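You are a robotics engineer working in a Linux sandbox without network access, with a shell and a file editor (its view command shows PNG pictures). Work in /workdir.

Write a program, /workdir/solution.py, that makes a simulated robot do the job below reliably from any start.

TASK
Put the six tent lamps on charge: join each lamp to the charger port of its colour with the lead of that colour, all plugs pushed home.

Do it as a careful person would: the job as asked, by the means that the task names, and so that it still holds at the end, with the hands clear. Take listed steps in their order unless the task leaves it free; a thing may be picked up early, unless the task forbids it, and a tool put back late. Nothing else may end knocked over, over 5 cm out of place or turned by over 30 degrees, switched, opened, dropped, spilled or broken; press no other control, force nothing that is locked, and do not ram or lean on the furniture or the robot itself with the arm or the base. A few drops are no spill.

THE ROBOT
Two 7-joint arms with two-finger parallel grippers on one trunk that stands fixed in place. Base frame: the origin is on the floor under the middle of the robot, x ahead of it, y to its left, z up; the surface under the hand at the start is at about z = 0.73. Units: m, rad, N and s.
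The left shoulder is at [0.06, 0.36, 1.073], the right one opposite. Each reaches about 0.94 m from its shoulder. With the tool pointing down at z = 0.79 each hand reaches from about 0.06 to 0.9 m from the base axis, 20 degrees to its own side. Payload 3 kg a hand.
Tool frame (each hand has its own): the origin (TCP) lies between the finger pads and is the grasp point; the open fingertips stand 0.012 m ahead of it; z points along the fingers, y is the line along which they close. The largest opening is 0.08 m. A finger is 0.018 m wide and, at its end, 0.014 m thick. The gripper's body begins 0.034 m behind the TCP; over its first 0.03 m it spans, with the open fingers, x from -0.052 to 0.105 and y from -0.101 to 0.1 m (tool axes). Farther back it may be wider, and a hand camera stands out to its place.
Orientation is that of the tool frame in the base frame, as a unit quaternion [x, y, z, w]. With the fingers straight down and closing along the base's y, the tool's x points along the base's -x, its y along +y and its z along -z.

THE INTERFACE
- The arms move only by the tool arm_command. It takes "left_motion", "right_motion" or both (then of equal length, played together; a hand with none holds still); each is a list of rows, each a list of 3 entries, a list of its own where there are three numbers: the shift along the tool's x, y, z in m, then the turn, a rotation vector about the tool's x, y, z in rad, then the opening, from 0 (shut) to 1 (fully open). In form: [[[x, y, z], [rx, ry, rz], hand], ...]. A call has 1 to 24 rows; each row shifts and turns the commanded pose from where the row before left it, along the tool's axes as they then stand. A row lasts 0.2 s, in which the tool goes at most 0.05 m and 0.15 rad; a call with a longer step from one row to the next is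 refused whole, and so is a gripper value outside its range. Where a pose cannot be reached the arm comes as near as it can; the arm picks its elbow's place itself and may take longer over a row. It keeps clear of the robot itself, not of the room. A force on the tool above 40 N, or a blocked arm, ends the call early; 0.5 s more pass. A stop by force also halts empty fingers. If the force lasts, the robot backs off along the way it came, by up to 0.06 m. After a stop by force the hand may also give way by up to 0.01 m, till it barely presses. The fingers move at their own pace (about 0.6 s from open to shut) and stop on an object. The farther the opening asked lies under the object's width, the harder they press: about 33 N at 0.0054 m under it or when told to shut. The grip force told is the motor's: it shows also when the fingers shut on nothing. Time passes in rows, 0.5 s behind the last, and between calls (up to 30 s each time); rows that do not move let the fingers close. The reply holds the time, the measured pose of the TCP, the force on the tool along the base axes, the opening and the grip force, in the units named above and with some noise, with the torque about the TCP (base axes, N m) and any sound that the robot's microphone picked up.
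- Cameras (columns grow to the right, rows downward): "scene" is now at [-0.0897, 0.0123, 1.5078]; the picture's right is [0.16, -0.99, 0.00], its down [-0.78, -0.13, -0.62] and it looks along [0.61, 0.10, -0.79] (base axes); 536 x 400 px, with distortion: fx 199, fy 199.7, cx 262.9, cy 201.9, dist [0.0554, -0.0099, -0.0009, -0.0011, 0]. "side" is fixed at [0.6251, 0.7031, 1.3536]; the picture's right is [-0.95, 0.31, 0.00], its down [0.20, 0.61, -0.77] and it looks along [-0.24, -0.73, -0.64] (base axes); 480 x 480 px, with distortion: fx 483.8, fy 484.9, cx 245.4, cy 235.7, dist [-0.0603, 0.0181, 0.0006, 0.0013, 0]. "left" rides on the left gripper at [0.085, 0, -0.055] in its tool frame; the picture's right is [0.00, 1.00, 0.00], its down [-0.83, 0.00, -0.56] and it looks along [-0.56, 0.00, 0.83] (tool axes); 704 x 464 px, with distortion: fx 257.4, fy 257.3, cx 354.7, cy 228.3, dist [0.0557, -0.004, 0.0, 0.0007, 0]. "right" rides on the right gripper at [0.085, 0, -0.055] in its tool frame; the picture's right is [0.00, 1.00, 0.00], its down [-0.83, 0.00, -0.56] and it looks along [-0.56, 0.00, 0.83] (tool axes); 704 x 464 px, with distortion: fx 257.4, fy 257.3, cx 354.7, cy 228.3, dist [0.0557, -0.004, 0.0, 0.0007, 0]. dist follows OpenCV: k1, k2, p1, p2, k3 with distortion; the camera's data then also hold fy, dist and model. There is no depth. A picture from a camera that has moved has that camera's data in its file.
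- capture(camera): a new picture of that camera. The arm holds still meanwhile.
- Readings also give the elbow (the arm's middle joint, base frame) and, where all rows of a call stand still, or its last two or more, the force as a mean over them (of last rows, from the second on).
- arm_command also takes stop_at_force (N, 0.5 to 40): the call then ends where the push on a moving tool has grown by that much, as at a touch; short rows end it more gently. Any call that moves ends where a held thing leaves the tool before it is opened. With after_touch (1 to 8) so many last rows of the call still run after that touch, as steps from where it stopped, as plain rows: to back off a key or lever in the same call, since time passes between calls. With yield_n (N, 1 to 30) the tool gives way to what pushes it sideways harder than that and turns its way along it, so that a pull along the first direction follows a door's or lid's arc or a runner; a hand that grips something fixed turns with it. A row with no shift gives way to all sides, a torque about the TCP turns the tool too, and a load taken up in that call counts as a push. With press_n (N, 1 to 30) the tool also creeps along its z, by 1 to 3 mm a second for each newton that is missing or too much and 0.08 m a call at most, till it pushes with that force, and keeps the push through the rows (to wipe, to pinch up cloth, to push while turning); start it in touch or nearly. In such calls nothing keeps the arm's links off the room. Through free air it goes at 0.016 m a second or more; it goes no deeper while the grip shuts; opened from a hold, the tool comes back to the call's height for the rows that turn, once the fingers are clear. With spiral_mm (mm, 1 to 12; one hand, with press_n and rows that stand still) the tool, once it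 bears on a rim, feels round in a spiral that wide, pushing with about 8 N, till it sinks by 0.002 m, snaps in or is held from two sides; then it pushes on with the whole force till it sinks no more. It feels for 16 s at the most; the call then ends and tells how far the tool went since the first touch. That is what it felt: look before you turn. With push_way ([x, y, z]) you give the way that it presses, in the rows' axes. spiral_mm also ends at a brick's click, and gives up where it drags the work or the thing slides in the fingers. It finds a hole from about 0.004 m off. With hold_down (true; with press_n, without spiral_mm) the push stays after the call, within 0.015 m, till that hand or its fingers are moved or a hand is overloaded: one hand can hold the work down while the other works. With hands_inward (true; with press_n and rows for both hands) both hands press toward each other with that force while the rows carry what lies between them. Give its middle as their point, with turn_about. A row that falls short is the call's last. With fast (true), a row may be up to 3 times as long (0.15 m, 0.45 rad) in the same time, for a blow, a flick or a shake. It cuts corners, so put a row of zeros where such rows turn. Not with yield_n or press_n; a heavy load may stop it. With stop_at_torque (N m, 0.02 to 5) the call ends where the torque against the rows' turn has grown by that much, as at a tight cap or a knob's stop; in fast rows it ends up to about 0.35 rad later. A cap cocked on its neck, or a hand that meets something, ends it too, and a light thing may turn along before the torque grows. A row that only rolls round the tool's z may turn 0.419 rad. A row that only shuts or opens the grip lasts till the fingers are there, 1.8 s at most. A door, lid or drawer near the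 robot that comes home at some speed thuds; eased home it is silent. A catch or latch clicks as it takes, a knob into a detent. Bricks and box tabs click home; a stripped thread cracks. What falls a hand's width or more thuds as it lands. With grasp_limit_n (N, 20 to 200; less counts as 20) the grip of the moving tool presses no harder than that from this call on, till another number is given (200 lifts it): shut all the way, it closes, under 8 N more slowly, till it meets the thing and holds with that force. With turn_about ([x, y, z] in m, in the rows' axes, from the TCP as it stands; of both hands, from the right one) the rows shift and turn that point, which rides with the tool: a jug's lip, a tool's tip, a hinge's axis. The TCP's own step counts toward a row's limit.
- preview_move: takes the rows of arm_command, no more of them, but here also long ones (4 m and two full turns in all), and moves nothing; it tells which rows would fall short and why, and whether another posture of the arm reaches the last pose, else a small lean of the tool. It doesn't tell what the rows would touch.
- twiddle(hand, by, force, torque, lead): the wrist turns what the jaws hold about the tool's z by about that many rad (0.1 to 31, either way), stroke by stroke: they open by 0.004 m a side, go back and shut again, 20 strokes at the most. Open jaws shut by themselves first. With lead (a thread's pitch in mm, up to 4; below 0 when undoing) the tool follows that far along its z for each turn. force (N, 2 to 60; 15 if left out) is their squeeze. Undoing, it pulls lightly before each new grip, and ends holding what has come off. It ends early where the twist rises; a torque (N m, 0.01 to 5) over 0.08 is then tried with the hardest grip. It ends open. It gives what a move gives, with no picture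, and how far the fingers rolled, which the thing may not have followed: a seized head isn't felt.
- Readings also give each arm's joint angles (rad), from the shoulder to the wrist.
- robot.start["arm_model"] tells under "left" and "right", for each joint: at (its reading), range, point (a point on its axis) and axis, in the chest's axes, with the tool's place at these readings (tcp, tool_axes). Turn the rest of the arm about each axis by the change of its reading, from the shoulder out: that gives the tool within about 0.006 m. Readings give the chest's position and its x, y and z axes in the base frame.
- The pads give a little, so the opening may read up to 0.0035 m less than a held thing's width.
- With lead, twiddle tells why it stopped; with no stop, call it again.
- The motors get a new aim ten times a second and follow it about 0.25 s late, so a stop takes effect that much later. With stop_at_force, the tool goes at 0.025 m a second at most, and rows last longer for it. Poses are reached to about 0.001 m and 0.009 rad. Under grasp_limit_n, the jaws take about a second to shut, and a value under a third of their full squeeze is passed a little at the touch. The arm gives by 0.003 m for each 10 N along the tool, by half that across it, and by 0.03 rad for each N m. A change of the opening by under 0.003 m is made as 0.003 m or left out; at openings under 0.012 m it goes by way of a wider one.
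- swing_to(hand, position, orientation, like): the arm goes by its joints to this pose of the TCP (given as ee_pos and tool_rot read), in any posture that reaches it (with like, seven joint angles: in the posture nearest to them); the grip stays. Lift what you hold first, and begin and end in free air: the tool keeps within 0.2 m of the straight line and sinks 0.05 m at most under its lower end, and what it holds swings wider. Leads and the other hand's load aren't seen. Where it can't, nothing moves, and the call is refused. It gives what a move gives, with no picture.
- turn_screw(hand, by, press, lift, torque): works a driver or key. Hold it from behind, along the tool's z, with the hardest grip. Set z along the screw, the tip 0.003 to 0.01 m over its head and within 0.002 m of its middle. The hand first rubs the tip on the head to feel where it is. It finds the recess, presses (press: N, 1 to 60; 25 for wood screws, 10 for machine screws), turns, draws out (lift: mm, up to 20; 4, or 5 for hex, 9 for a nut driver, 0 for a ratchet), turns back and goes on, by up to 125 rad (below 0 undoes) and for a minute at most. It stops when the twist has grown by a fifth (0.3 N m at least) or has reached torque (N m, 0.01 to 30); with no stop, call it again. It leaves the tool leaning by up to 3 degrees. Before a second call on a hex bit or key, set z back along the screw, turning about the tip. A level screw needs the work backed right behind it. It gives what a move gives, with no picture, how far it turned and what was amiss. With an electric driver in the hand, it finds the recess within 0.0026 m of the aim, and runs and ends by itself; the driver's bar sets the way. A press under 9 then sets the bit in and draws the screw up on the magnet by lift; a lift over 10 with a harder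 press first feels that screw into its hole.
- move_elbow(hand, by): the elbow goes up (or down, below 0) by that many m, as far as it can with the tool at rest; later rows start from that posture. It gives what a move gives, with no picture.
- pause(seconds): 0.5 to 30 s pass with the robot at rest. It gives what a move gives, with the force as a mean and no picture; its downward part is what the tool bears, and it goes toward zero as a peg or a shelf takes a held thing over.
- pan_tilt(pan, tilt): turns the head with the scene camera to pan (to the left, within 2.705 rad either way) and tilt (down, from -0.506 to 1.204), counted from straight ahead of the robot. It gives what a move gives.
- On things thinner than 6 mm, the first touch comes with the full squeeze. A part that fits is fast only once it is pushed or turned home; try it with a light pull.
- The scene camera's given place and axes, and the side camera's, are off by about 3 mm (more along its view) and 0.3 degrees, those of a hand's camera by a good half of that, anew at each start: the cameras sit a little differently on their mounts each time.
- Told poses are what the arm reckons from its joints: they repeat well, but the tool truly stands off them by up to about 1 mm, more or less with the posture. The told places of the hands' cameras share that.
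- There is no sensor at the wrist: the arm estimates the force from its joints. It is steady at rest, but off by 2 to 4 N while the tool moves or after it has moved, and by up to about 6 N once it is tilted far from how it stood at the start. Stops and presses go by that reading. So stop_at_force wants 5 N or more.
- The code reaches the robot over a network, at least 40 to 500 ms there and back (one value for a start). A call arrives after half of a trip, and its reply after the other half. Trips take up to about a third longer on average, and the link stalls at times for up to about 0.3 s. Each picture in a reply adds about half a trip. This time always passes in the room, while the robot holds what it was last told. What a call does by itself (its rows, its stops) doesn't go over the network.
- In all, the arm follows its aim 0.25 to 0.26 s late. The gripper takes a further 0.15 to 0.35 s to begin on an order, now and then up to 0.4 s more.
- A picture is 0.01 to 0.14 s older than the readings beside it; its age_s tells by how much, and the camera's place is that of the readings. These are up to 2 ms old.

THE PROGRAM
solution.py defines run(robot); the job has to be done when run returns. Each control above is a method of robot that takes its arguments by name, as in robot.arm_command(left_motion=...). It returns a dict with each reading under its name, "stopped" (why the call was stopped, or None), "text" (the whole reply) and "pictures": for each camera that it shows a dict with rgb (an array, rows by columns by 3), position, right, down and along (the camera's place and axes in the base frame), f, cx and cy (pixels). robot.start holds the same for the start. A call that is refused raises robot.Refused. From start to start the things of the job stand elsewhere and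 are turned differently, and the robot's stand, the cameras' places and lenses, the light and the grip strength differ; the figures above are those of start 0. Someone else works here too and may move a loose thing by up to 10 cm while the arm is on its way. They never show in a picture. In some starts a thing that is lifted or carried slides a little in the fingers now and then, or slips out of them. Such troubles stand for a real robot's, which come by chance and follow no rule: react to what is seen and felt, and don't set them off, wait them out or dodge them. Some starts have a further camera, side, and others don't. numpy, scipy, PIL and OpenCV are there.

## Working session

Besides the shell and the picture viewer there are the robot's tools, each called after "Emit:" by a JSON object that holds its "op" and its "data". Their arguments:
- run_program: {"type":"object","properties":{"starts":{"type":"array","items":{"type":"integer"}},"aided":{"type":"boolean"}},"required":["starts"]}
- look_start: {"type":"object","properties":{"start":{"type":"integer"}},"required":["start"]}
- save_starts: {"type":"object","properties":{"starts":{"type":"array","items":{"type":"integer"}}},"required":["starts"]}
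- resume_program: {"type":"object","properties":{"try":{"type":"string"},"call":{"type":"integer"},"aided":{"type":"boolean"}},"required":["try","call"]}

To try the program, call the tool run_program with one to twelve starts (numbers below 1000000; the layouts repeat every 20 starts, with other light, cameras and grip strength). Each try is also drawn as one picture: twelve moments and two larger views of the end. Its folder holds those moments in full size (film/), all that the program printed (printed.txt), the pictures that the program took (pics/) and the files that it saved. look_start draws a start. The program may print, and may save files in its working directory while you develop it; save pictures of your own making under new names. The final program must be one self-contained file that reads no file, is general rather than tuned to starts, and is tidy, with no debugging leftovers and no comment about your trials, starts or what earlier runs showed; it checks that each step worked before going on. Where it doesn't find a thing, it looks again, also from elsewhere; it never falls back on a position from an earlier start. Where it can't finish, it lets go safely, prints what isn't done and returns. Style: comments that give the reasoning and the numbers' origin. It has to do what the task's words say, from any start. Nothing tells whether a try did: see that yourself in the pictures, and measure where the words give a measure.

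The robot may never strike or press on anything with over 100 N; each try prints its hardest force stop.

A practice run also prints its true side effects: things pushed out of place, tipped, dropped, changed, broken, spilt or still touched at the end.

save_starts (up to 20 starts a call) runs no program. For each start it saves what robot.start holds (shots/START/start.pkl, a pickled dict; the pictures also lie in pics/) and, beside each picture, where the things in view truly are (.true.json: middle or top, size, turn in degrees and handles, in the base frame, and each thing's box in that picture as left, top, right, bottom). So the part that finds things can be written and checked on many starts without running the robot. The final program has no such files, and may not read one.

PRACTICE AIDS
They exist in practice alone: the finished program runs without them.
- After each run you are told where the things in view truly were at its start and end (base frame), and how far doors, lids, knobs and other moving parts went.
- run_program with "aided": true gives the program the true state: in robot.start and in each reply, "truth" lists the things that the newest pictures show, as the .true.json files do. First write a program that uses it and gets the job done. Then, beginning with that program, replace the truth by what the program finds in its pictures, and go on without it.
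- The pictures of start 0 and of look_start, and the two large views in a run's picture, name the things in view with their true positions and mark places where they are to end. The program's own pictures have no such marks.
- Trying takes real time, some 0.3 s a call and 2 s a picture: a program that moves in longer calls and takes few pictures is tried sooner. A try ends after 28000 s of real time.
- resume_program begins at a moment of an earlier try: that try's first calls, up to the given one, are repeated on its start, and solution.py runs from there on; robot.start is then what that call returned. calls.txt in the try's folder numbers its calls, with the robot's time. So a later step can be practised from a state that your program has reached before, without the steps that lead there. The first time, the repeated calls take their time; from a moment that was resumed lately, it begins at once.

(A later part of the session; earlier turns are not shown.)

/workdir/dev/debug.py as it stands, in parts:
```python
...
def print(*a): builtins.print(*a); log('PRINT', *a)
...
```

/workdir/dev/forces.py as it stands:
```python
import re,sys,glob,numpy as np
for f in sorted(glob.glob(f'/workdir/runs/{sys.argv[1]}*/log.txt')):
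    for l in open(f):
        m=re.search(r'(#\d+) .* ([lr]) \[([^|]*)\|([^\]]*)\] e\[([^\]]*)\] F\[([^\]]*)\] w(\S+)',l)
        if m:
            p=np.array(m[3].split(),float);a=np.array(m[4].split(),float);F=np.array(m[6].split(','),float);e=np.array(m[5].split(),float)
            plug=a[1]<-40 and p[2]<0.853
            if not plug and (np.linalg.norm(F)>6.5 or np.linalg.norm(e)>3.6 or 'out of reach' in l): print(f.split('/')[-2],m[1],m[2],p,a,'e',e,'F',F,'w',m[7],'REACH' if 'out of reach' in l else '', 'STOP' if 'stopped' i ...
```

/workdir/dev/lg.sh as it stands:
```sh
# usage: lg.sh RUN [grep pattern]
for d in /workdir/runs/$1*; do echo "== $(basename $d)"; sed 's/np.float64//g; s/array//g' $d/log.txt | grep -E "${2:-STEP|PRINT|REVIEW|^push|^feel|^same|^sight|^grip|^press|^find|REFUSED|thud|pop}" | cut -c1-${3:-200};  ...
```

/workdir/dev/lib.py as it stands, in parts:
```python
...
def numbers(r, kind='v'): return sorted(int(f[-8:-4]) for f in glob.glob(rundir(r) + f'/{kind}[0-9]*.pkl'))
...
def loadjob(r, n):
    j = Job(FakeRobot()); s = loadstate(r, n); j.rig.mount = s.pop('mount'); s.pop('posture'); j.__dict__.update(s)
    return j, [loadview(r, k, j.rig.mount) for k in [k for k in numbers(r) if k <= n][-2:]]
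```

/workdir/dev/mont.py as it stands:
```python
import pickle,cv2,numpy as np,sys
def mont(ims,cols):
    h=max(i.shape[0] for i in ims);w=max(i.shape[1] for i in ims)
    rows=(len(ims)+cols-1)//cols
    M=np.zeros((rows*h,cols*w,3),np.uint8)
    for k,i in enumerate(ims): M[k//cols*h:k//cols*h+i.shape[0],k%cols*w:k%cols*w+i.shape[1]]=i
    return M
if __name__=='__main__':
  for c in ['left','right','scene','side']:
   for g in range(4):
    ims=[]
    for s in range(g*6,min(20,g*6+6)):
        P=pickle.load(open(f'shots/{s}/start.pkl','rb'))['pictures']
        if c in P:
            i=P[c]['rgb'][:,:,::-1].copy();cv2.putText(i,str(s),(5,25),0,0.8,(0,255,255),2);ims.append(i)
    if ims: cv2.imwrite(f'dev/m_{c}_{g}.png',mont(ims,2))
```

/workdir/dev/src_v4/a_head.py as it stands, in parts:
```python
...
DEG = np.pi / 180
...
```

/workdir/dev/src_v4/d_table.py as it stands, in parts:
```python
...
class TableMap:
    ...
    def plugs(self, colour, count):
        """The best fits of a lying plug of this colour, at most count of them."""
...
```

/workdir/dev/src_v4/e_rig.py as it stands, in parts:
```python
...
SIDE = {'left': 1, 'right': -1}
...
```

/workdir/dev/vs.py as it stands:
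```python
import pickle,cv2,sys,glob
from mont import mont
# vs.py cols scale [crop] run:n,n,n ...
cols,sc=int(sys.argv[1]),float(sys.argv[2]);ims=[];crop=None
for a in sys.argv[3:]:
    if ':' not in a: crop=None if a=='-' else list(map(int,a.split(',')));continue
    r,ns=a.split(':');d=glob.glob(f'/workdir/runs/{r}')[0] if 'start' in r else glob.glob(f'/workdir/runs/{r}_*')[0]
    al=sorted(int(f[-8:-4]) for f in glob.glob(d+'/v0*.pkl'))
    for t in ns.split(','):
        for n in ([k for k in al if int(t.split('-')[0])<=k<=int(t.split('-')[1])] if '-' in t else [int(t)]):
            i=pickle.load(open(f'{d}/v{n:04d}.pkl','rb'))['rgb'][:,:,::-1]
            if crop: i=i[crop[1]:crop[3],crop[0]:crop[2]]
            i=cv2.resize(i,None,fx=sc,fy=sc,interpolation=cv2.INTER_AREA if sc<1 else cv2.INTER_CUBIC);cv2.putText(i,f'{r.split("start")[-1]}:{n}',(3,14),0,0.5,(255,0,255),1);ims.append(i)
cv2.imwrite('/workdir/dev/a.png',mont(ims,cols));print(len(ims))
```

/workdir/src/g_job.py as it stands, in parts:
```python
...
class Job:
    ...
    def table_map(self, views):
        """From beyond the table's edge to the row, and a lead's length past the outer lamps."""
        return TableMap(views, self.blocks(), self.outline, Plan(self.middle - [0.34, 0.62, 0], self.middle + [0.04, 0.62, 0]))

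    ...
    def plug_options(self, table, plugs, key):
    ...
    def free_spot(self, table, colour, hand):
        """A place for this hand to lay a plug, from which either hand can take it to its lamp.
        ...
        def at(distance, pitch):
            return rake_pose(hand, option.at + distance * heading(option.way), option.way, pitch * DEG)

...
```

```bash
cd /workdir; cp solution.py dev/solution_026.py; bash dev/lg.sh 026 "STEP (rake|move|lay|press)|PRINT|REVIEW|^push False|^sight.*False|thud" 130; python3 dev/forces.py 026
```

```text
== 026_start44
STEP rake left ('port', 'red') cost 1.85 at [ 0.54  -0.003] buried 0 1.00 lean 0 way -180 0.1 call 128
STEP rake left ('port', 'blue') cost 2.62 at [0.53  0.197] buried 0 1.00 lean 0 way -168 0.08 call 199
PRINT white lead: something is under the fingers
PRINT white lead: something is under the fingers
STEP move_lead left ('port', 'white') cost 4.05 at [0.448 0.463] buried 0 1.00 lean 0 call 359
PRINT All six lamps are on charge.
== 026_start46
STEP rake left ('port', 'blue') cost 3.02 at [0.625 0.139] buried 0 1.00 lean 0 way -167 0.1 call 131
PRINT green lead: something is under the fingers
   #226 t=439/576 r [0.5446 -0.4946 1.2852 | 0 0 0] e[ 0.4 -0.9  0.2] F[1.2, -0.1, -3.0] w0.0123 q[-0.1 -0.2 -0.2  1.7 -0.   1.6 -
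sight_hole ('port', 'orange') False [0. 0. 0.] calls 2
PRINT green lead: the plug is not where it was
STEP rake right ('port', 'red') cost 2.64 at [ 0.626 -0.077] buried 0 1.00 lean 0 way 167 0.08 call 296
STEP rake right ('port', 'green') cost 2.49 at [ 0.654 -0.53 ] buried 0 1.00 lean 0 way 170 0.04 call 369
PRINT All six lamps are on charge.
== 026_start50
STEP rake left ('port', 'red') cost 3.12 at [ 0.479 -0.069] buried 0 1.00 lean 0 way -180 0.08 call 128
STEP rake left ('port', 'blue') cost 2.53 at [0.48  0.153] buried 0 1.00 lean 0 way 180 0.08 call 258
STEP rake left ('port', 'yellow') cost 6.3 at [0.36  0.512] buried 0 1.00 lean 0 way 33 0.04 call 330
STEP move_lead left ('port', 'yellow') cost 5.99 at [0.403 0.535] buried 0 1.00 lean 0 call 343
PRINT yellow lead: the hand was held up
PRINT All six lamps are on charge.
== 026_start51
STEP rake right ('port', 'blue') cost 2.48 at [0.581 0.016] buried 0 1.00 lean 0 way -180 0.08 call 248
STEP rake right ('port', 'red') cost 2.78 at [ 0.584 -0.197] buried 0 1.00 lean 0 way -174 0.1 call 321
PRINT All six lamps are on charge.
== 026_start52
PRINT orange lead: something is under the fingers
STEP lay_again left ('port', 'orange') cost 4.5 at [ 0.581 -0.091] buried 0 0.00 lean 0 call 58
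sight_hole ('port', 'orange') False [0. 0. 0.] calls 2
STEP lay_again left ('port', 'yellow') cost 4.5 at [ 0.581 -0.018] buried 1 0.29 lean 0 call 271
STEP rake right ('port', 'red') cost 2.02 at [ 0.476 -0.193] buried 0 1.00 lean 0 way -180 0.08 call 329
STEP rake right ('port', 'blue') cost 2.57 at [0.493 0.124] buried 0 0.63 lean 0 way 174 0.1 call 400
PRINT All six lamps are on charge.
== 026_start54
STEP rake left ('port', 'red') cost 2.38 at [0.533 0.011] buried 0 1.00 lean 0 way -178 0.08 call 189
STEP rake left ('port', 'blue') cost 5.69 at [0.531 0.288] buried 0 1.00 lean 0 way -176 0.08 call 261
push False depth 5.3
PRINT white lead: something is under the fingers
push False depth 3.8
PRINT All six lamps are on charge.
== 026_start55
PRINT orange lead: something is under the fingers
PRINT orange lead: something is under the fingers
STEP lay_again left ('port', 'orange') cost 4.5 at [ 0.58  -0.089] buried 0 0.00 lean 0 call 69
STEP rake left ('port', 'blue') cost 2.12 at [0.475 0.09 ] buried 0 1.00 lean 0 way -179 0.08 call 303
PRINT blue lead: the rake was held up
STEP rake left ('port', 'blue') cost 2.05 at [0.454 0.096] buried 0 1.00 lean 0 way -180 0.06 call 319
STEP rake left ('port', 'blue') cost 2.24 at [0.508 0.1  ] buried 0 1.00 lean 0 way -177 0.12 call 332
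STEP rake right ('port', 'red') cost 2.38 at [ 0.501 -0.105] buried 0 1.00 lean 0 way -179 0.1 call 346
STEP move_lead left ('port', 'blue') cost 3.99 at [0.43  0.272] buried 0 1.00 lean 0 call 417
PRINT All six lamps are on charge.
== 026_start56
STEP rake right ('port', 'red') cost 2.33 at [ 0.595 -0.117] buried 0 1.00 lean 0 way -179 0.1 call 187
STEP rake left ('port', 'blue') cost 2.85 at [0.58  0.095] buried 0 1.00 lean 0 way -174 0.1 call 200
STEP rake right ('port', 'orange') cost 4.28 at [ 0.54  -0.364] buried 0 1.00 lean 0 way 171 0.06 call 272
STEP move_lead right ('port', 'orange') cost 4.16 at [ 0.442 -0.395] buried 0 1.00 lean 0 call 342
STEP move_lead right ('port', 'orange') cost 3.9 at [ 0.525 -0.58 ] buried 0 1.00 lean 0 call 361
PRINT orange lead: something is under the fingers
sight_hole ('port', 'orange') False [0. 0. 0.] calls 2
PRINT All six lamps are on charge.
== 026_start57
STEP rake left ('port', 'blue') cost 2.72 at [0.551 0.28 ] buried 0 1.00 lean 0 way 178 0.1 call 185
PRINT orange lead: something is under the fingers
PRINT orange lead: something is under the fingers
STEP rake left ('port', 'red') cost 12.04 at [0.525 0.073] buried 1 0.65 lean 0 way 171 0.08 call 291
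STEP rake left ('port', 'red') cost 12.04 at [0.525 0.073] buried 1 0.65 lean 0 way 171 0.08 call 294
PRINT red lead: something is under the fingers
PRINT red lead: something is under the fingers
STEP move_lead left ('port', 'red') cost 12.04 at [ 0.479 -0.091] buried 1 0.64 lean 0 call 339
STEP move_lead left ('port', 'red') cost 12.07 at [ 0.477 -0.091] buried 1 0.63 lean 0 call 342
STEP move_lead left ('port', 'red') cost 12.07 at [ 0.477 -0.091] buried 1 0.63 lean 0 call 345
PRINT All six lamps are on charge.
== 026_start58
STEP rake left ('port', 'blue') cost 2.18 at [0.521 0.197] buried 0 1.00 lean 0 way -172 0.08 call 131
PRINT All six lamps are on charge.
== 026_start59
STEP rake left ('port', 'red') cost 2.53 at [ 0.545 -0.019] buried 0 1.00 lean 0 way -180 0.1 call 130
PRINT yellow lead: the plug is not where it was
PRINT yellow lead: the plug is not where it was
PRINT yellow lead: the plug is not where it was
PRINT yellow lead: the plug is not where it was
PRINT yellow lead: the plug is not where it was
PRINT yellow lead: the plug is not where it was
STEP move_lead left ('port', 'yellow') cost 8.09 at [0.49  0.681] buried 0 1.00 lean 0 call 328
PRINT yellow lead: the cable is not where it was
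STEP move_lead left ('port', 'yellow') cost 8.41 at [0.486 0.663] buried 0 1.00 lean 0 call 339
PRINT yellow lead: the cable is not where it was
STEP move_lead left ('port', 'yellow') cost 8.9 at [0.454 0.505] buried 0 1.00 lean 0 call 350
PRINT All six lamps are on charge.
== 026_start62
sight_hole ('port', 'yellow') False [0. 0. 0.] calls 2
STEP rake left ('port', 'blue') cost 3.91 at [0.678 0.162] buried 0 1.00 lean 0 way -180 0.08 call 144
STEP rake right ('port', 'red') cost 4.22 at [ 0.683 -0.069] buried 0 1.00 lean 0 way -177 0.1 call 336
sight_hole ('port', 'red') False [0. 0. 0.] calls 2
PRINT All six lamps are on charge.
026_start44 #115 r [ 0.6105 -0.1403  0.8536] [ -0. -55.  -0.] e [ 0.1  0.1 12.3] F [ 3.7 -1.2  1. ] w 0.0124  STOP
026_start44 #276 l [0.4228 0.2552 0.7476] [88. 45. -0.] e [0.3 1.4 1.6] F [-2.6  3.6  5.2] w 0.0192  
026_start44 #337 l [0.4269 0.2479 0.7505] [94. 45. -0.] e [0.1 3.  4.5] F [-4.4  1.5  2.4] w 0.0194  STOP
026_start44 #350 l [0.4533 0.239  0.758 ] [88. 45.  0.] e [ 0.8  7.9 12. ] F [-3.   0.3  1.8] w 0.0194  STOP
026_start46 #57 r [ 0.7098 -0.3128  0.8538] [ -0. -55.   0.] e [-0.2 -0.3 14.2] F [ 1.3 -1.9 -0.6] w 0.0123  STOP
026_start46 #208 r [ 0.5087 -0.1663  0.7577] [-67.  45.   0.] e [ 3.1 -7.1 11.7] F [-0.5 -1.5  1. ] w 0.0194  STOP
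026_start46 #271 r [ 0.7109 -0.2402  0.8543] [ -0. -55.  -0.] e [-0.2  0.3 14.1] F [ 1.4 -2.1 -1.7] w 0.0123  STOP
026_start46 #367 r [ 0.6731 -0.2106  0.9816] [-0. 32. -0.] e [-1.4 -1.2  3.3] F [0. 2. 1.] w 0.0194  
026_start46 #426 l [0.7104 0.1683 0.8565] [ -0. -45.   0.] e [ 0.1 -0.1 13.2] F [-0.1 -2.8 -1. ] w 0.0122  STOP
026_start50 #57 l [0.5617 0.217  0.8531] [  0. -55.   0.] e [ 0.1 -0.5 12.4] F [0.5 0.5 2.1] w 0.0124  STOP
026_start50 #115 r [ 0.5604 -0.189   0.8531] [  0. -55.   0.] e [-0.2  0.  12.4] F [0.5 0.6 0.9] w 0.0124  STOP
026_start50 #316 l [ 0.5612 -0.1179  0.8532] [ -0. -55.  -0.] e [-0.3  0.1 12.5] F [2.5 0.1 2.9] w 0.0124  STOP
026_start50 #347 l [0.4071 0.5314 0.7467] [-43. -12.  -0.] e [-1.3  0.5  3.6] F [-0.1 -0.3  5.4] w 0.0279  STOP
026_start50 #372 l [0.4556 0.4115 0.9076] [-160.   38.    0.] e [  67.9  196.3 -307.4] F [ 0.8 -0.8 -0.3] w 0.0124 REACH 
026_start50 #430 l [0.5615 0.289  0.8532] [  0. -55.   0.] e [-0.  -0.4 13.7] F [0.3 1.4 2.2] w 0.0124  STOP
026_start51 #234 l [0.6591 0.1887 0.8532] [ -0. -55.  -0.] e [-0.2 -0.6 12.2] F [-1.1 -1.8  4. ] w 0.0122  STOP
026_start51 #307 r [ 0.6606 -0.2187  0.8531] [ -0. -55.   0.] e [ 0.6  0.4 12.2] F [-0.5 -1.4  0.8] w 0.0122  STOP
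026_start51 #378 l [0.6593 0.2605 0.854 ] [  0. -55.   0.] e [ 0.3 -0.2 12.8] F [-0.9 -0.9  4.5] w 0.0122  STOP
026_start51 #379 l [0.669  0.2599 0.8537] [ -0. -55.   0.] e [-0.  -0.8  4.7] F [-4.7  0.4 16.8] w 0.0122  
026_start52 #49 r [0.3716 0.057  0.751 ] [32. 35. -0.] e [1.4 1.3 5. ] F [0.5 1.5 0.1] w 0.0196  STOP
026_start52 #226 r [ 0.5609 -0.3126  0.854 ] [ -0. -55.   0.] e [-0.2 -0.7 12.9] F [0.9 0.9 0.2] w 0.0122  STOP
026_start52 #315 l [0.5616 0.239  0.8538] [  0. -45.  -0.] e [ 0.7 -0.1 12. ] F [ 0.3 -0.1  4.8] w 0.0122  STOP
026_start52 #387 l [0.5612 0.3111 0.8538] [  0. -55.   0.] e [ 0.2  0.  13. ] F [ 0.7 -0.4  4.7] w 0.0122  STOP
026_start52 #458 l [ 0.5611 -0.1687  0.854 ] [  0. -55.  -0.] e [-0.1 -0.  13.8] F [ 0.5 -0.7  4. ] w 0.0122  STOP
026_start54 #57 l [0.6096 0.2689 0.8531] [  0. -55.  -0.] e [-1.1  0.7 13.7] F [-1.9  0.4  2.3] w 0.0123  STOP
026_start54 #175 l [0.6119 0.3401 0.8538] [  0. -55.   0.] e [ 0.4 -0.1 12.9] F [-0.1  0.   0.1] w 0.0123  STOP
026_start54 #247 l [0.6112 0.4122 0.8538] [  0. -55.  -0.] e [ 0.1  0.  13.3] F [-0.3  0.3  0.2] w 0.0123  STOP
026_start54 #328 l [ 0.6098 -0.0686  0.8549] [  0. -55.   0.] e [ 0.4 -1.  13.6] F [-1.2 -1.1  0.6] w 0.012  STOP
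026_start54 #346 l [0.495  0.1635 0.7575] [96. 45.  0.] e [-0.6  7.5 11.5] F [-0.6  0.3  0.1] w 0.0192  STOP
026_start55 #47 r [0.3946 0.0351 0.7536] [-19.  45.  -0.] e [ 4.9 -1.7  7.6] F [ 1.2  0.7 -0.5] w 0.0192  STOP
026_start55 #60 l [0.3944 0.0329 0.7512] [-15.  45.   0.] e [ 3.6 -1.4  5.2] F [ 3.9 -0.8  1. ] w 0.0197  STOP
026_start55 #113 r [ 0.5601 -0.2389  0.854 ] [  0. -45.   0.] e [ 0.4  0.1 11.9] F [-0.4  1.4  0.9] w 0.0122  STOP
026_start55 #114 r [ 0.5693 -0.2388  0.8541] [ -0. -46.  -0.] e [-0.4  0.2  5.1] F [ 0.9  2.3 12.6] w 0.0122  
026_start55 #231 r [ 0.5608 -0.3102  0.8539] [ -0. -55.   0.] e [-0.2  0.6 12.9] F [1.1 1.6 0.4] w 0.0122  STOP
026_start55 #289 r [0.5597 0.2408 0.8534] [ -0. -55.   0.] e [-0.4  0.8 11.1] F [ 0.4  1.2 -0.1] w 0.0122  STOP
026_start55 #308 l [0.4673 0.0908 0.7446] [  1. -19.  -0.] e [64.9  2.2  0.8] F [ 0.8 -1.7 -1.2] w 0.0  STOP
026_start56 #115 r [ 0.6606 -0.3628  0.8542] [ -0. -55.  -0.] e [-0.5 -0.7 13.4] F [0.8 0.9 2.5] w 0.0122  STOP
026_start56 #173 l [0.6596 0.189  0.8531] [  0. -55.   0.] e [-0.4 -0.6 11.2] F [-0.8 -1.9  2.4] w 0.0124  STOP
026_start56 #365 r [ 0.5324 -0.5872  0.7441] [-15. -12.   0.] e [-0.2 -0.4  1. ] F [-1.1  3.6  5.4] w 0.0286  
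026_start56 #384 r [ 0.5308 -0.0809  0.758 ] [-36.  35.  -0.] e [ 4.2 -2.6 12. ] F [-2.   1.7  2.5] w 0.0202  STOP
026_start56 #397 r [ 0.5287 -0.1131  0.748 ] [-32.  35.   0.] e [ 0.8 -0.8  2. ] F [-2.3 -0.7  6.1] w 0.02  
026_start56 #399 r [ 0.5288 -0.1132  0.7478] [-32.  35.   0.] e [ 0.9 -0.9  1.8] F [-2.2 -1.1  6.9] w 0.0122  
026_start56 #445 r [ 0.661  -0.2904  0.8532] [  0. -55.   0.] e [-0.1 -0.2 13. ] F [1.5 1.3 2.9] w 0.0124  STOP
026_start57 #114 r [ 0.6101 -0.1626  0.8547] [  0. -55.   0.] e [-0.5 -0.8 13.6] F [-1.8 -3.2  0.3] w 0.0121  STOP
026_start57 #266 r [0.4499 0.1108 0.7577] [-76.  45.   0.] e [ 3.  -6.6 11.7] F [-1.8 -3.8  0.9] w 0.0191  STOP
026_start57 #279 l [0.4487 0.1094 0.7576] [-75.  45.   0.] e [ 2.2 -8.  11.6] F [-0.5 -2.3  0.9] w 0.0191  STOP
026_start57 #311 r [0.4606 0.1326 0.7576] [-105.   45.   -0.] e [-1.3 -6.1 11.6] F [-2.9 -4.2 -0.3] w 0.0191  STOP
026_start57 #330 l [0.4604 0.1305 0.7579] [-103.   45.   -0.] e [-1.3 -8.2 11.9] F [-1.3 -2.   1.6] w 0.0199  STOP
026_start57 #350 l [ 0.4834 -0.089   0.7447] [ 17. -12.   0.] e [0.3 0.2 1.6] F [-1.4 -0.2  6.4] w 0.0023  
026_start58 #16 l [0.4603 0.1562 0.7471] [93. 44.  0.] e [0.4 1.8 1.1] F [-1.4  5.4  5. ] w 0.0201  
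026_start58 #18 l [0.4601 0.1557 0.7471] [93. 44.  0.] e [0.2 1.3 1.1] F [-1.2  5.   4.2] w 0.0122  
026_start58 #368 r [ 0.61   -0.1388  0.8536] [ -0. -45.  -0.] e [ 0.6  0.3 11.9] F [-1.5 -0.5  2.6] w 0.0122  STOP
026_start62 #49 r [0.5845 0.1628 0.7479] [-35.  45.   0.] e [ 0.7 -0.9  1.9] F [-1.2 -4.2  6.1] w 0.02  
```

```bash
cd /workdir/dev && python3 ba.py 4 0.42 026_start44:128+,199+ 026_start46:131+,296+,369+ 026_start50:128+,258+,330+ 026_start51:248+,321+ 026_start52:329+,400+ 026_start54:189+,261+ 026_start55:303+,332+,346+ 026_start56:187+,200+,272+ 026_start57:185+,294+ 026_start58:131+ 026_start59:130+ 026_start62:144+,336+
```

```text
(no output)
```

View /workdir/dev/a.png

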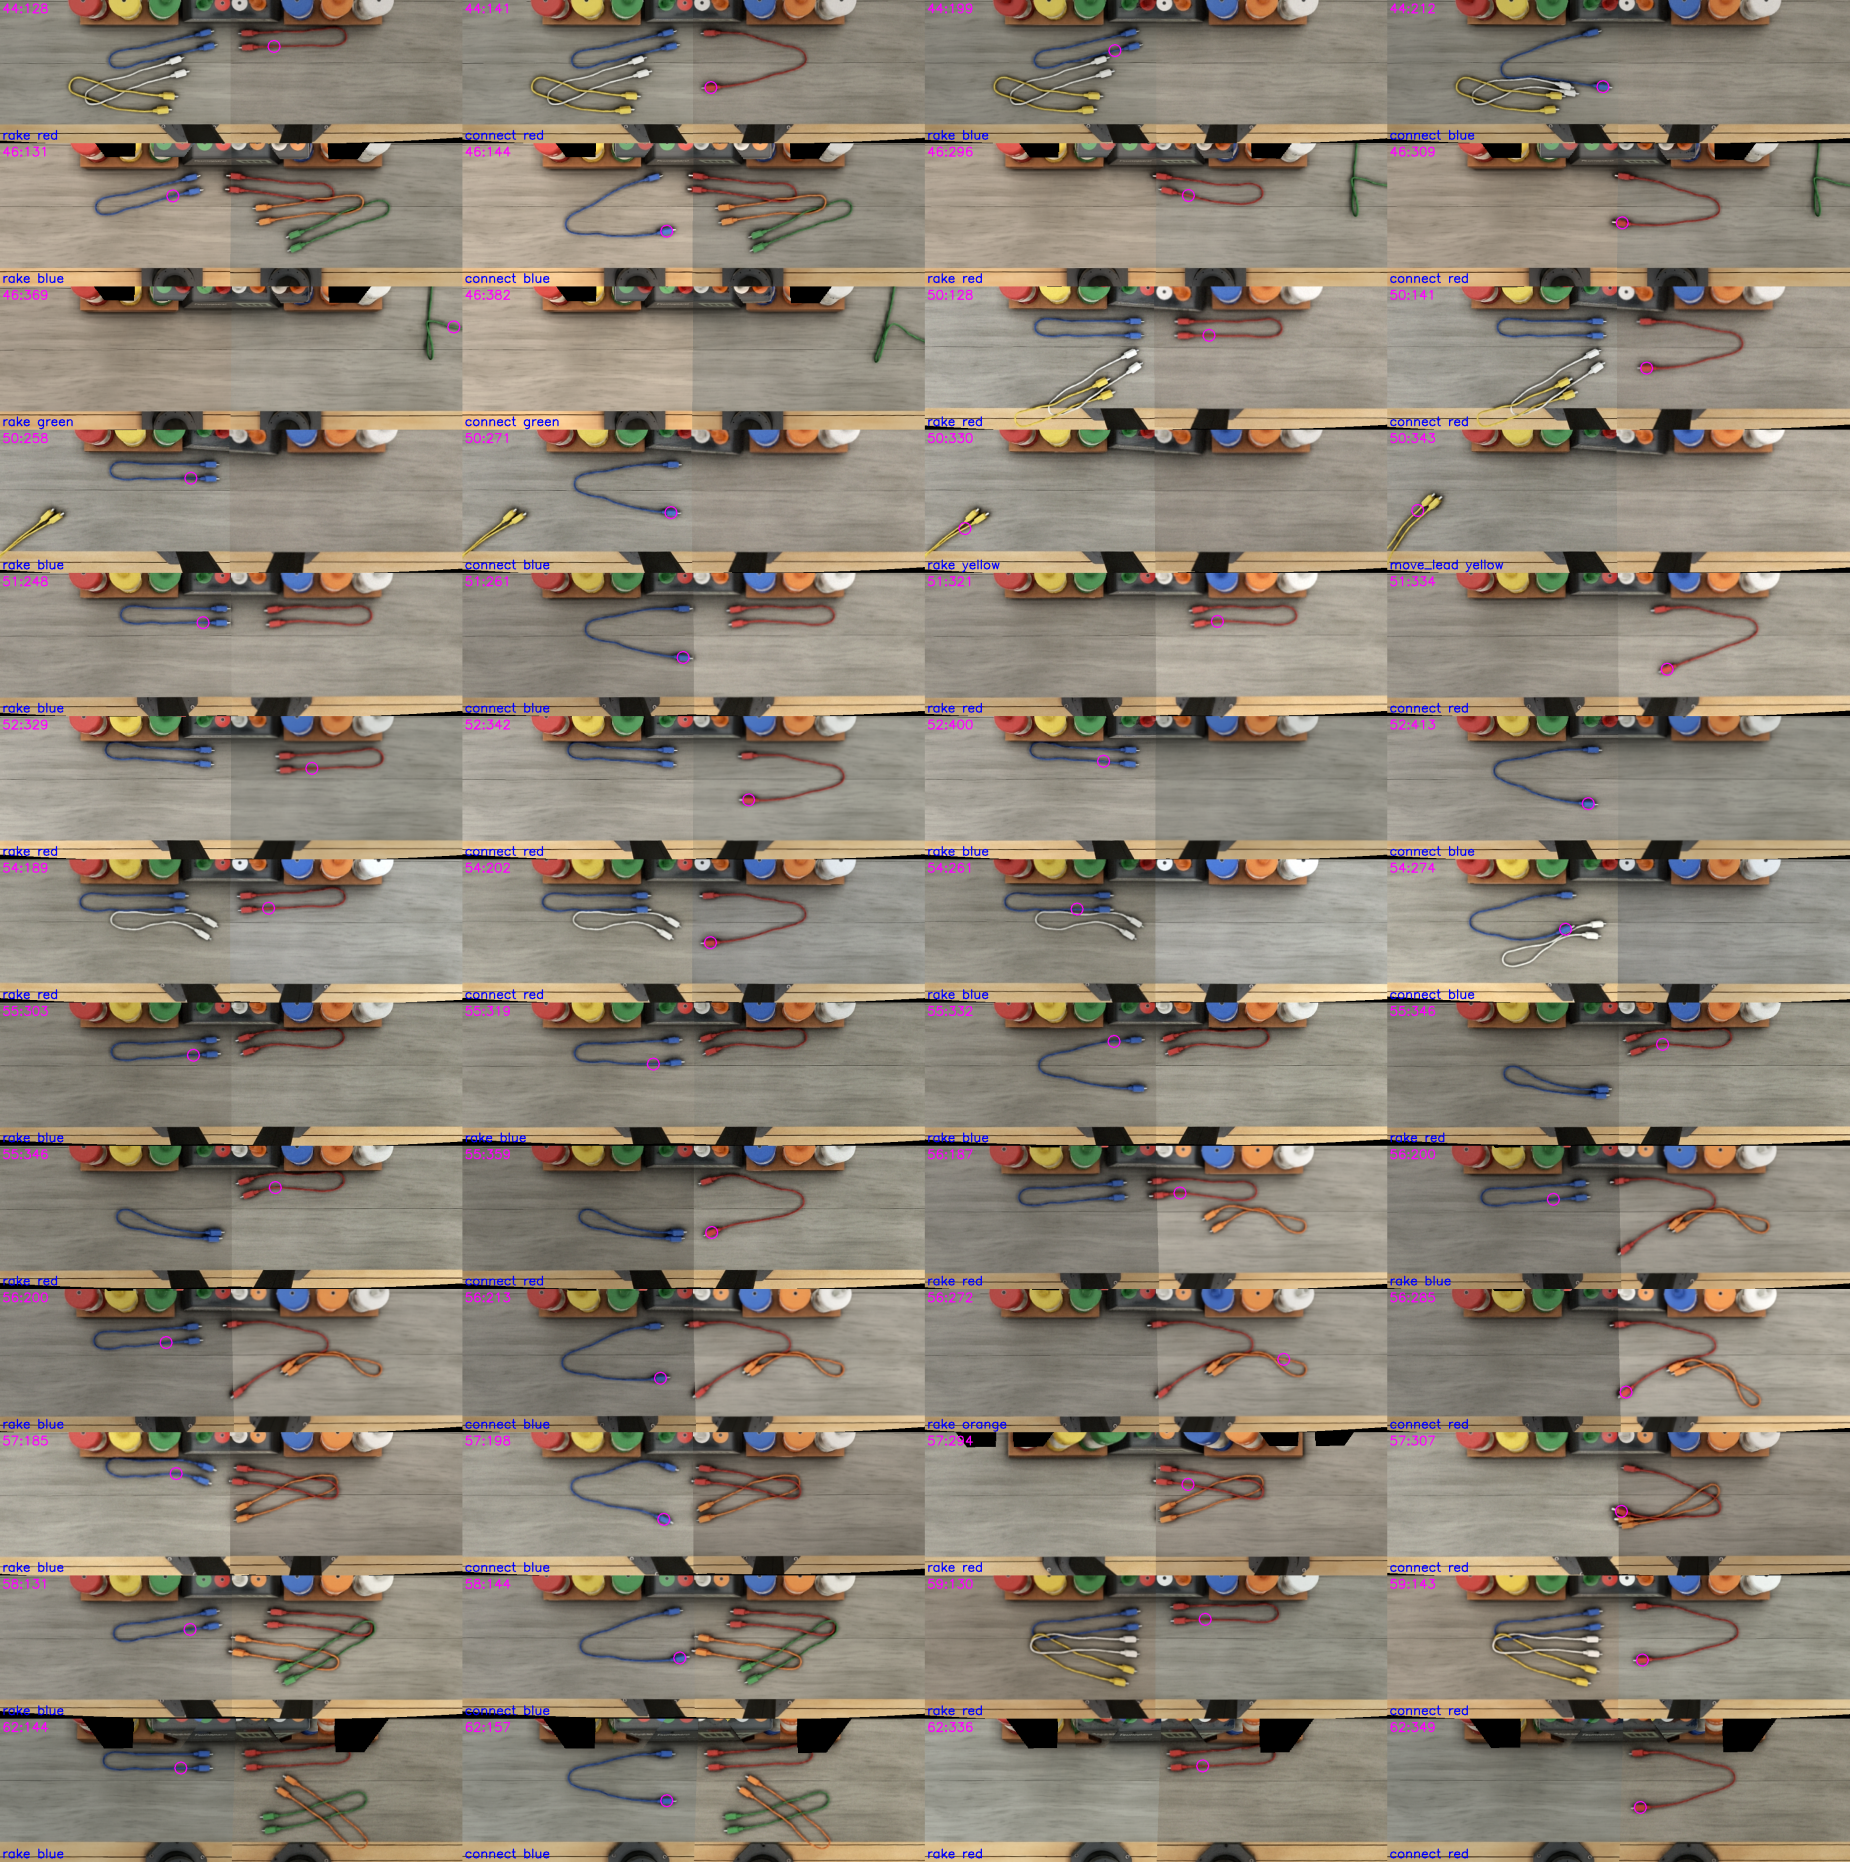

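```bash
cd /workdir && grep -E "STEP|same_plug|PRINT| look " runs/026_start59/log.txt | sed -n '/call 2[0-9][0-9]/,/call 369/p' | cut -c1-140 | tail -52 | head -40; cd dev; python3 vs.py 3 0.8 026_start59:258-285
```

```text
   look left 330
PRINT yellow lead: the cable is not where it was
   look left 335
   look right 336
   look left 338
   look right 339
STEP move_lead left ('port', 'yellow') cost 8.41 at [0.486 0.663] buried 0 1.00 lean 0 call 339
   look left 341
PRINT yellow lead: the cable is not where it was
   look left 346
   look right 347
   look left 349
   look right 350
STEP move_lead left ('port', 'yellow') cost 8.9 at [0.454 0.505] buried 0 1.00 lean 0 call 350
   look left 352
   look left 364
   look left 369
   look right 370
STEP connect left ('port', 'yellow') cost 3.52 at [0.374 0.355] buried 1 0.75 lean 45 call 370
   look left 372
same_plug [0.4 0.1] -0 q0.88
   look left 375
same_plug [0.7 0.8] 1 q0.94
   look left 386
   look left 401
   look right 402
STEP connect left ('lamp', 'yellow') cost 0.44 at [0.434 0.221] buried 0 1.00 lean 35 call 402
   look left 404
same_plug [0.1 0.3] 1 q0.90
   look left 407
same_plug [0.7 1.2] -2 q0.91
   look left 413
   look left 427
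   look right 428
STEP connect left ('port', 'blue') cost 0.55 at [0.386 0.245] buried 0 1.00 lean 45 call 428
   look left 430
same_plug [ 0.1 -0.2] 1 q0.95
   look left 433
same_plug [-0.6  0.5] -1 q0.92
   look left 444
12
```

View /workdir/dev/a.png

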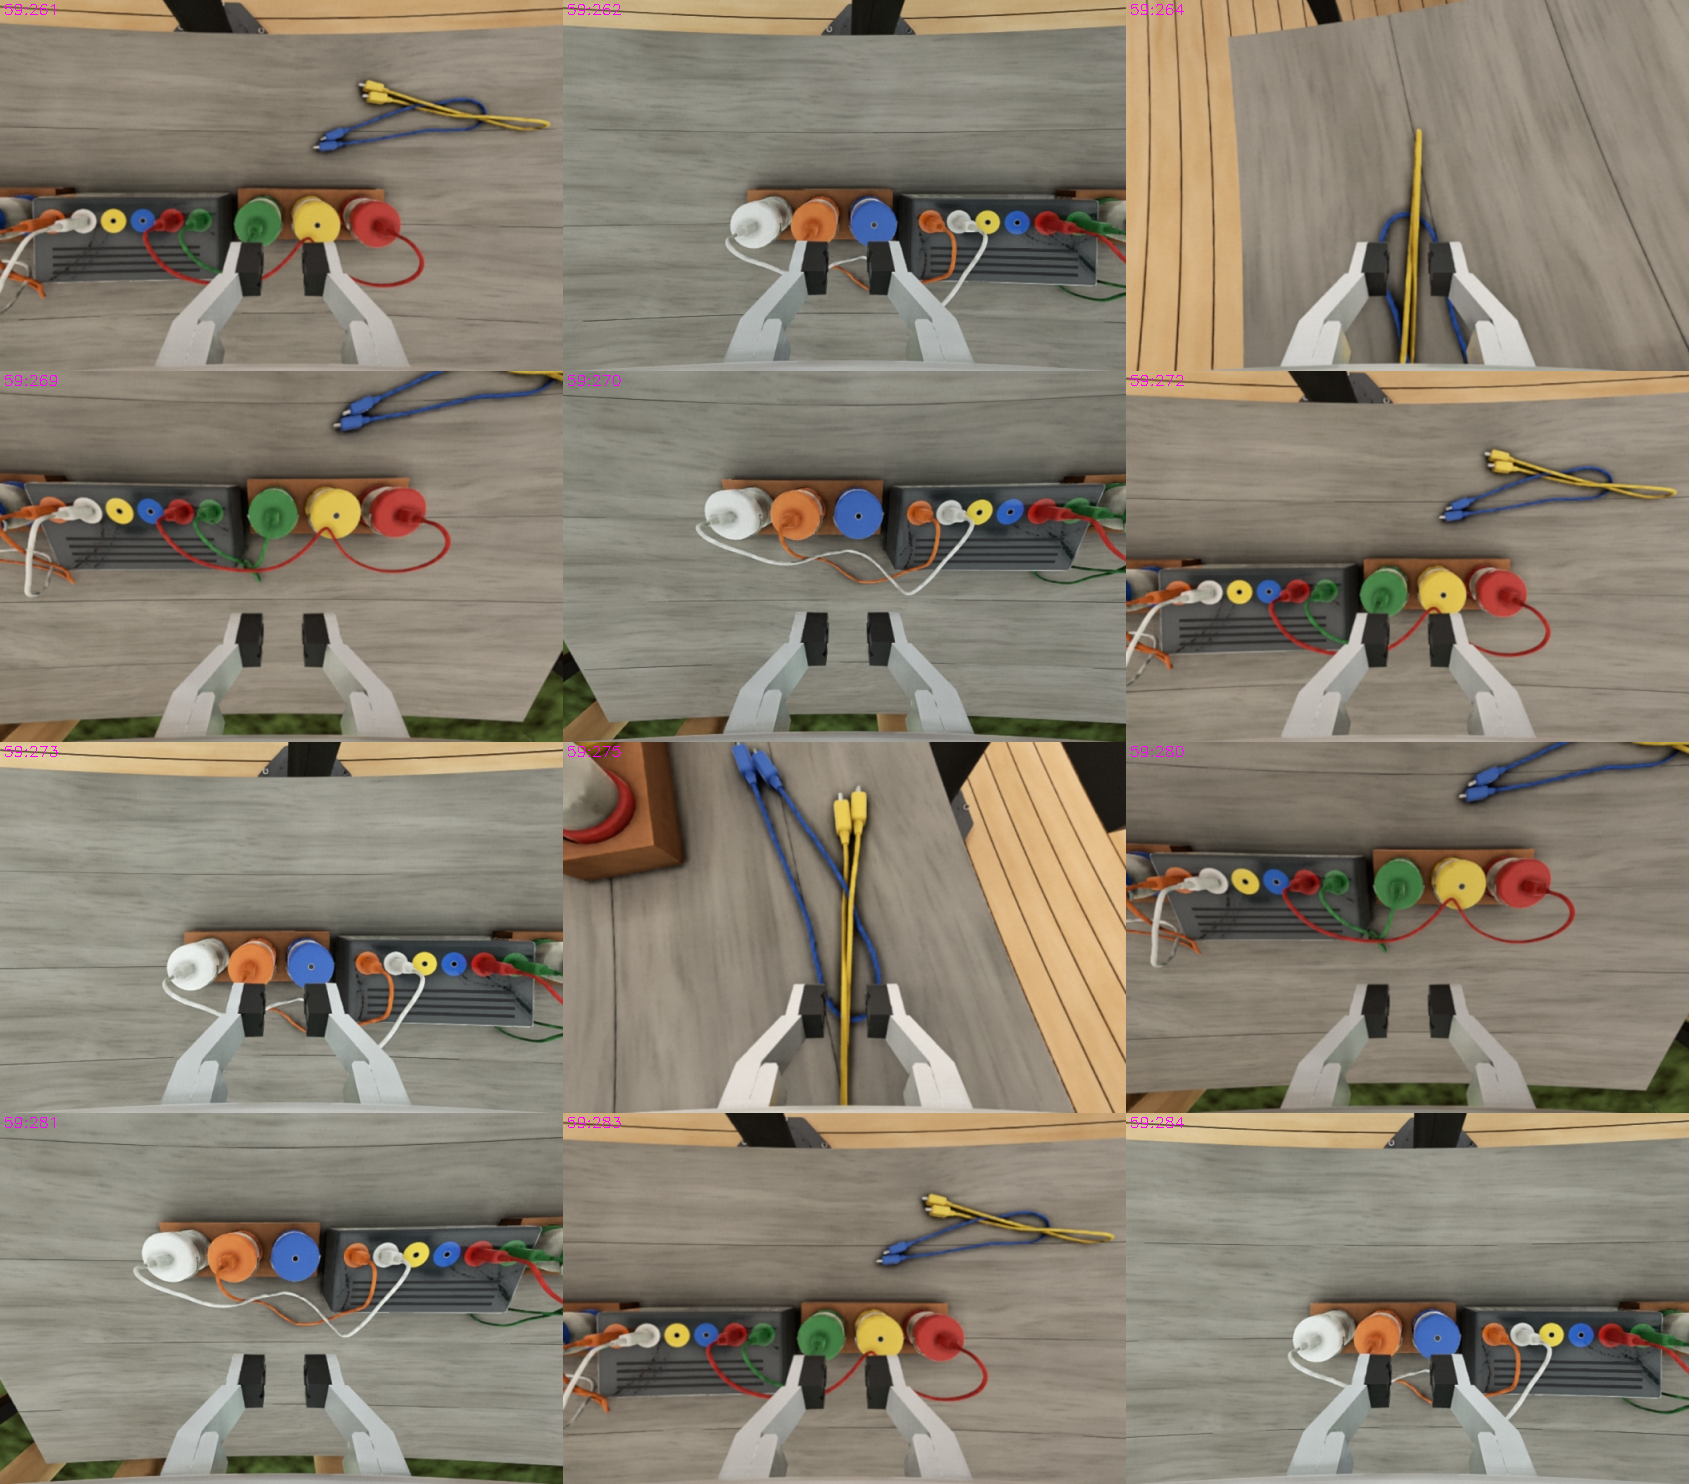

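```bash
cd /workdir/dev && cat > t33.py <<'E'
from lib import *
import re
for r,n,c in [('026_start59',262,'yellow'),('026_start59',273,'yellow'),('026_start59',284,'yellow'),('026_start59',262,'blue'),('026_start55',332,'blue'),('026_start55',417,'blue'),('026_start56',342,'orange'),('026_start56',361,'orange'),('026_start50',330,'yellow'),('026_start44',346,'white'),('026_start57',262,'orange'),('026_start46',204,'green')]:
    n=min(numbers(r,'s'),key=lambda k:abs(k-n)); j,v=loadjob(r,n); t=j.table_map(v); P=t.plugs(c,4)
    print(r,n,c,[(p.point[:2].round(3),round(p.yaw/DEG),round(p.quality,2)) for p in P])
    print('    ',[(o.hand,o.at[:2].round(3),round(o.cost,2)) for o in sorted(j.plug_options(t,P[:2],('port',c)),key=lambda o:o.cost)[:3]])
j,v=loadjob('026_start55',332); t=j.table_map(v); print(j.failures,[ (h,j.free_spot(t,'blue',h).cost) for h in SIDE])
E
python3 t33.py; grep -B4 -A3 "^   #308" ../runs/026_start55/log.txt | cut -c1-420
```

```text
026_start59 262 yellow [(array([0.486, 0.62 ]), 79, np.float64(0.61)), (array([0.472, 0.547]), -102, np.float64(0.61))]
     [('left', array([0.486, 0.62 ]), np.float64(0.83)), ('left', array([0.486, 0.62 ]), np.float64(1.01)), ('left', array([0.472, 0.547]), np.float64(1.71))]
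026_start59 273 yellow [(array([0.486, 0.618]), 78, np.float64(0.62)), (array([0.471, 0.545]), -104, np.float64(0.58))]
     [('left', array([0.471, 0.545]), np.float64(1.86)), ('left', array([0.471, 0.545]), np.float64(2.04)), ('left', array([0.486, 0.618]), np.float64(3.82))]
026_start59 284 yellow [(array([0.486, 0.618]), 78, np.float64(0.62)), (array([0.471, 0.548]), -102, np.float64(0.59))]
     [('left', array([0.486, 0.618]), np.float64(3.88)), ('left', array([0.486, 0.618]), np.float64(4.06)), ('left', array([0.471, 0.548]), np.float64(4.76))]
026_start59 262 blue []
     []
026_start55 332 blue [(array([0.511, 0.05 ]), -87, np.float64(0.95)), (array([0.397, 0.044]), -90, np.float64(0.94))]
     [('left', array([0.397, 0.044]), np.float64(4.62)), ('left', array([0.397, 0.044]), np.float64(4.79)), ('right', array([0.397, 0.044]), np.float64(4.87))]
026_start55 417 blue [(array([0.389, 0.047]), -15, np.float64(0.56))]
     [('left', array([0.389, 0.047]), np.float64(10.62)), ('right', array([0.389, 0.047]), np.float64(10.62)), ('left', array([0.389, 0.047]), np.float64(10.79))]
026_start56 342 orange []
     []
026_start56 361 orange [(array([ 0.529, -0.434]), 162, np.float64(0.95)), (array([ 0.531, -0.376]), 148, np.float64(0.94))]
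     []
026_start50 330 yellow [(array([0.392, 0.498]), -45, np.float64(0.85)), (array([0.385, 0.475]), -51, np.float64(0.76)), (array([0.348, 0.543]), -56, np.float64(0.63))]
     [('left', array([0.392, 0.498]), np.float64(6.02)), ('left', array([0.385, 0.475]), np.float64(6.23)), ('left', array([0.392, 0.498]), np.float64(6.29))]
026_start44 346 white [(array([0.452, 0.226]), -94, np.float64(0.86)), (array([0.427, 0.24 ]), -85, np.float64(0.85))]
     [('left', array([0.452, 0.226]), np.float64(2.39)), ('left', array([0.452, 0.226]), np.float64(2.56)), ('left', array([0.427, 0.24 ]), np.float64(4.51))]
026_start57 262 orange [(array([0.444, 0.122]), 105, np.float64(0.94)), (array([0.472, 0.123]), 114, np.float64(0.93))]
     [('left', array([0.444, 0.122]), np.float64(2.94)), ('right', array([0.444, 0.122]), np.float64(2.94)), ('left', array([0.444, 0.122]), np.float64(3.12))]
026_start46 204 green [(array([ 0.534, -0.152]), 110, np.float64(0.96)), (array([ 0.503, -0.155]), 114, np.float64(0.95))]
     [('right', array([ 0.534, -0.152]), np.float64(1.38)), ('right', array([ 0.534, -0.152]), np.float64(1.55)), ('right', array([ 0.503, -0.155]), np.float64(1.67))]
[('right', array([0.3842, 0.0376, 0.7365])), ('left', array([0.3852, 0.0353, 0.7365])), ('left', array([0.4752, 0.0897, 0.73  ]))] [('left', np.float64(0.33405848574782454)), ('right', np.float64(0.3551891737178222))]
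   #304 t=553/760 l [0.4845 0.0903 0.8153 | 1 -21 0] e[-0.8  0.5  0.2] F[-0.5, 0.1, -0.9] w0.0 q[ 0.6  0.4 -0.1  2.4 -1.2  0.1  1.7]  
   look left 305
   #306 t=555/763 l [0.4797 0.0934 0.7669 | 1 -21 -0] e[0.1 0.5 0.8] F[0.7, -1.0, -0.2] w0.0 q[ 0.7  0.5 -0.3  2.3 -1.5  0.1  2. ]  
   #307 t=558/766 l [0.4853 0.0934 0.7448 | 1 -21 -0] e[-0.   0.4 -0.3] F[0.3, -0.7, -0.7] w0.0 q[ 1.1  0.7 -0.6  2.3 -1.4 -0.2  2.1] {'stop_at_force': 8} 
   #308 t=560/769 l [0.4673 0.0908 0.7446 | 1 -19 -0] e[64.9  2.2  0.8] F[0.8, -1.7, -1.2] w0.0 q[ 1.1  0.6 -0.6  2.3 -1.3 -0.1  1.9] {'stop_at_force': 12} ["stopped in row 6 (left hand): the force on the tool changed by as much as was asked; the commanded pose now lies on the row's line, as far along as the tool got"]
   #309 t=562/770 l [0.4704 0.0910 0.8051 | 1 -19 0] e[0.1 0.2 0.5] F[-1.3, -1.3, -0.5] w0.0 q[ 0.8  0.4 -0.3  2.5 -1.   0.1  1.6]  
PRINT blue lead: the rake was held up
   #310 t=563/771 l [0.4706 0.0909 0.8051 | 1 -19 -0] e[0.3 0.1 0.5] F[-1.7, -1.4, -0.3] w0.0281 q[ 0.8  0.4 -0.3  2.5 -1.   0.1  1.6]  
```

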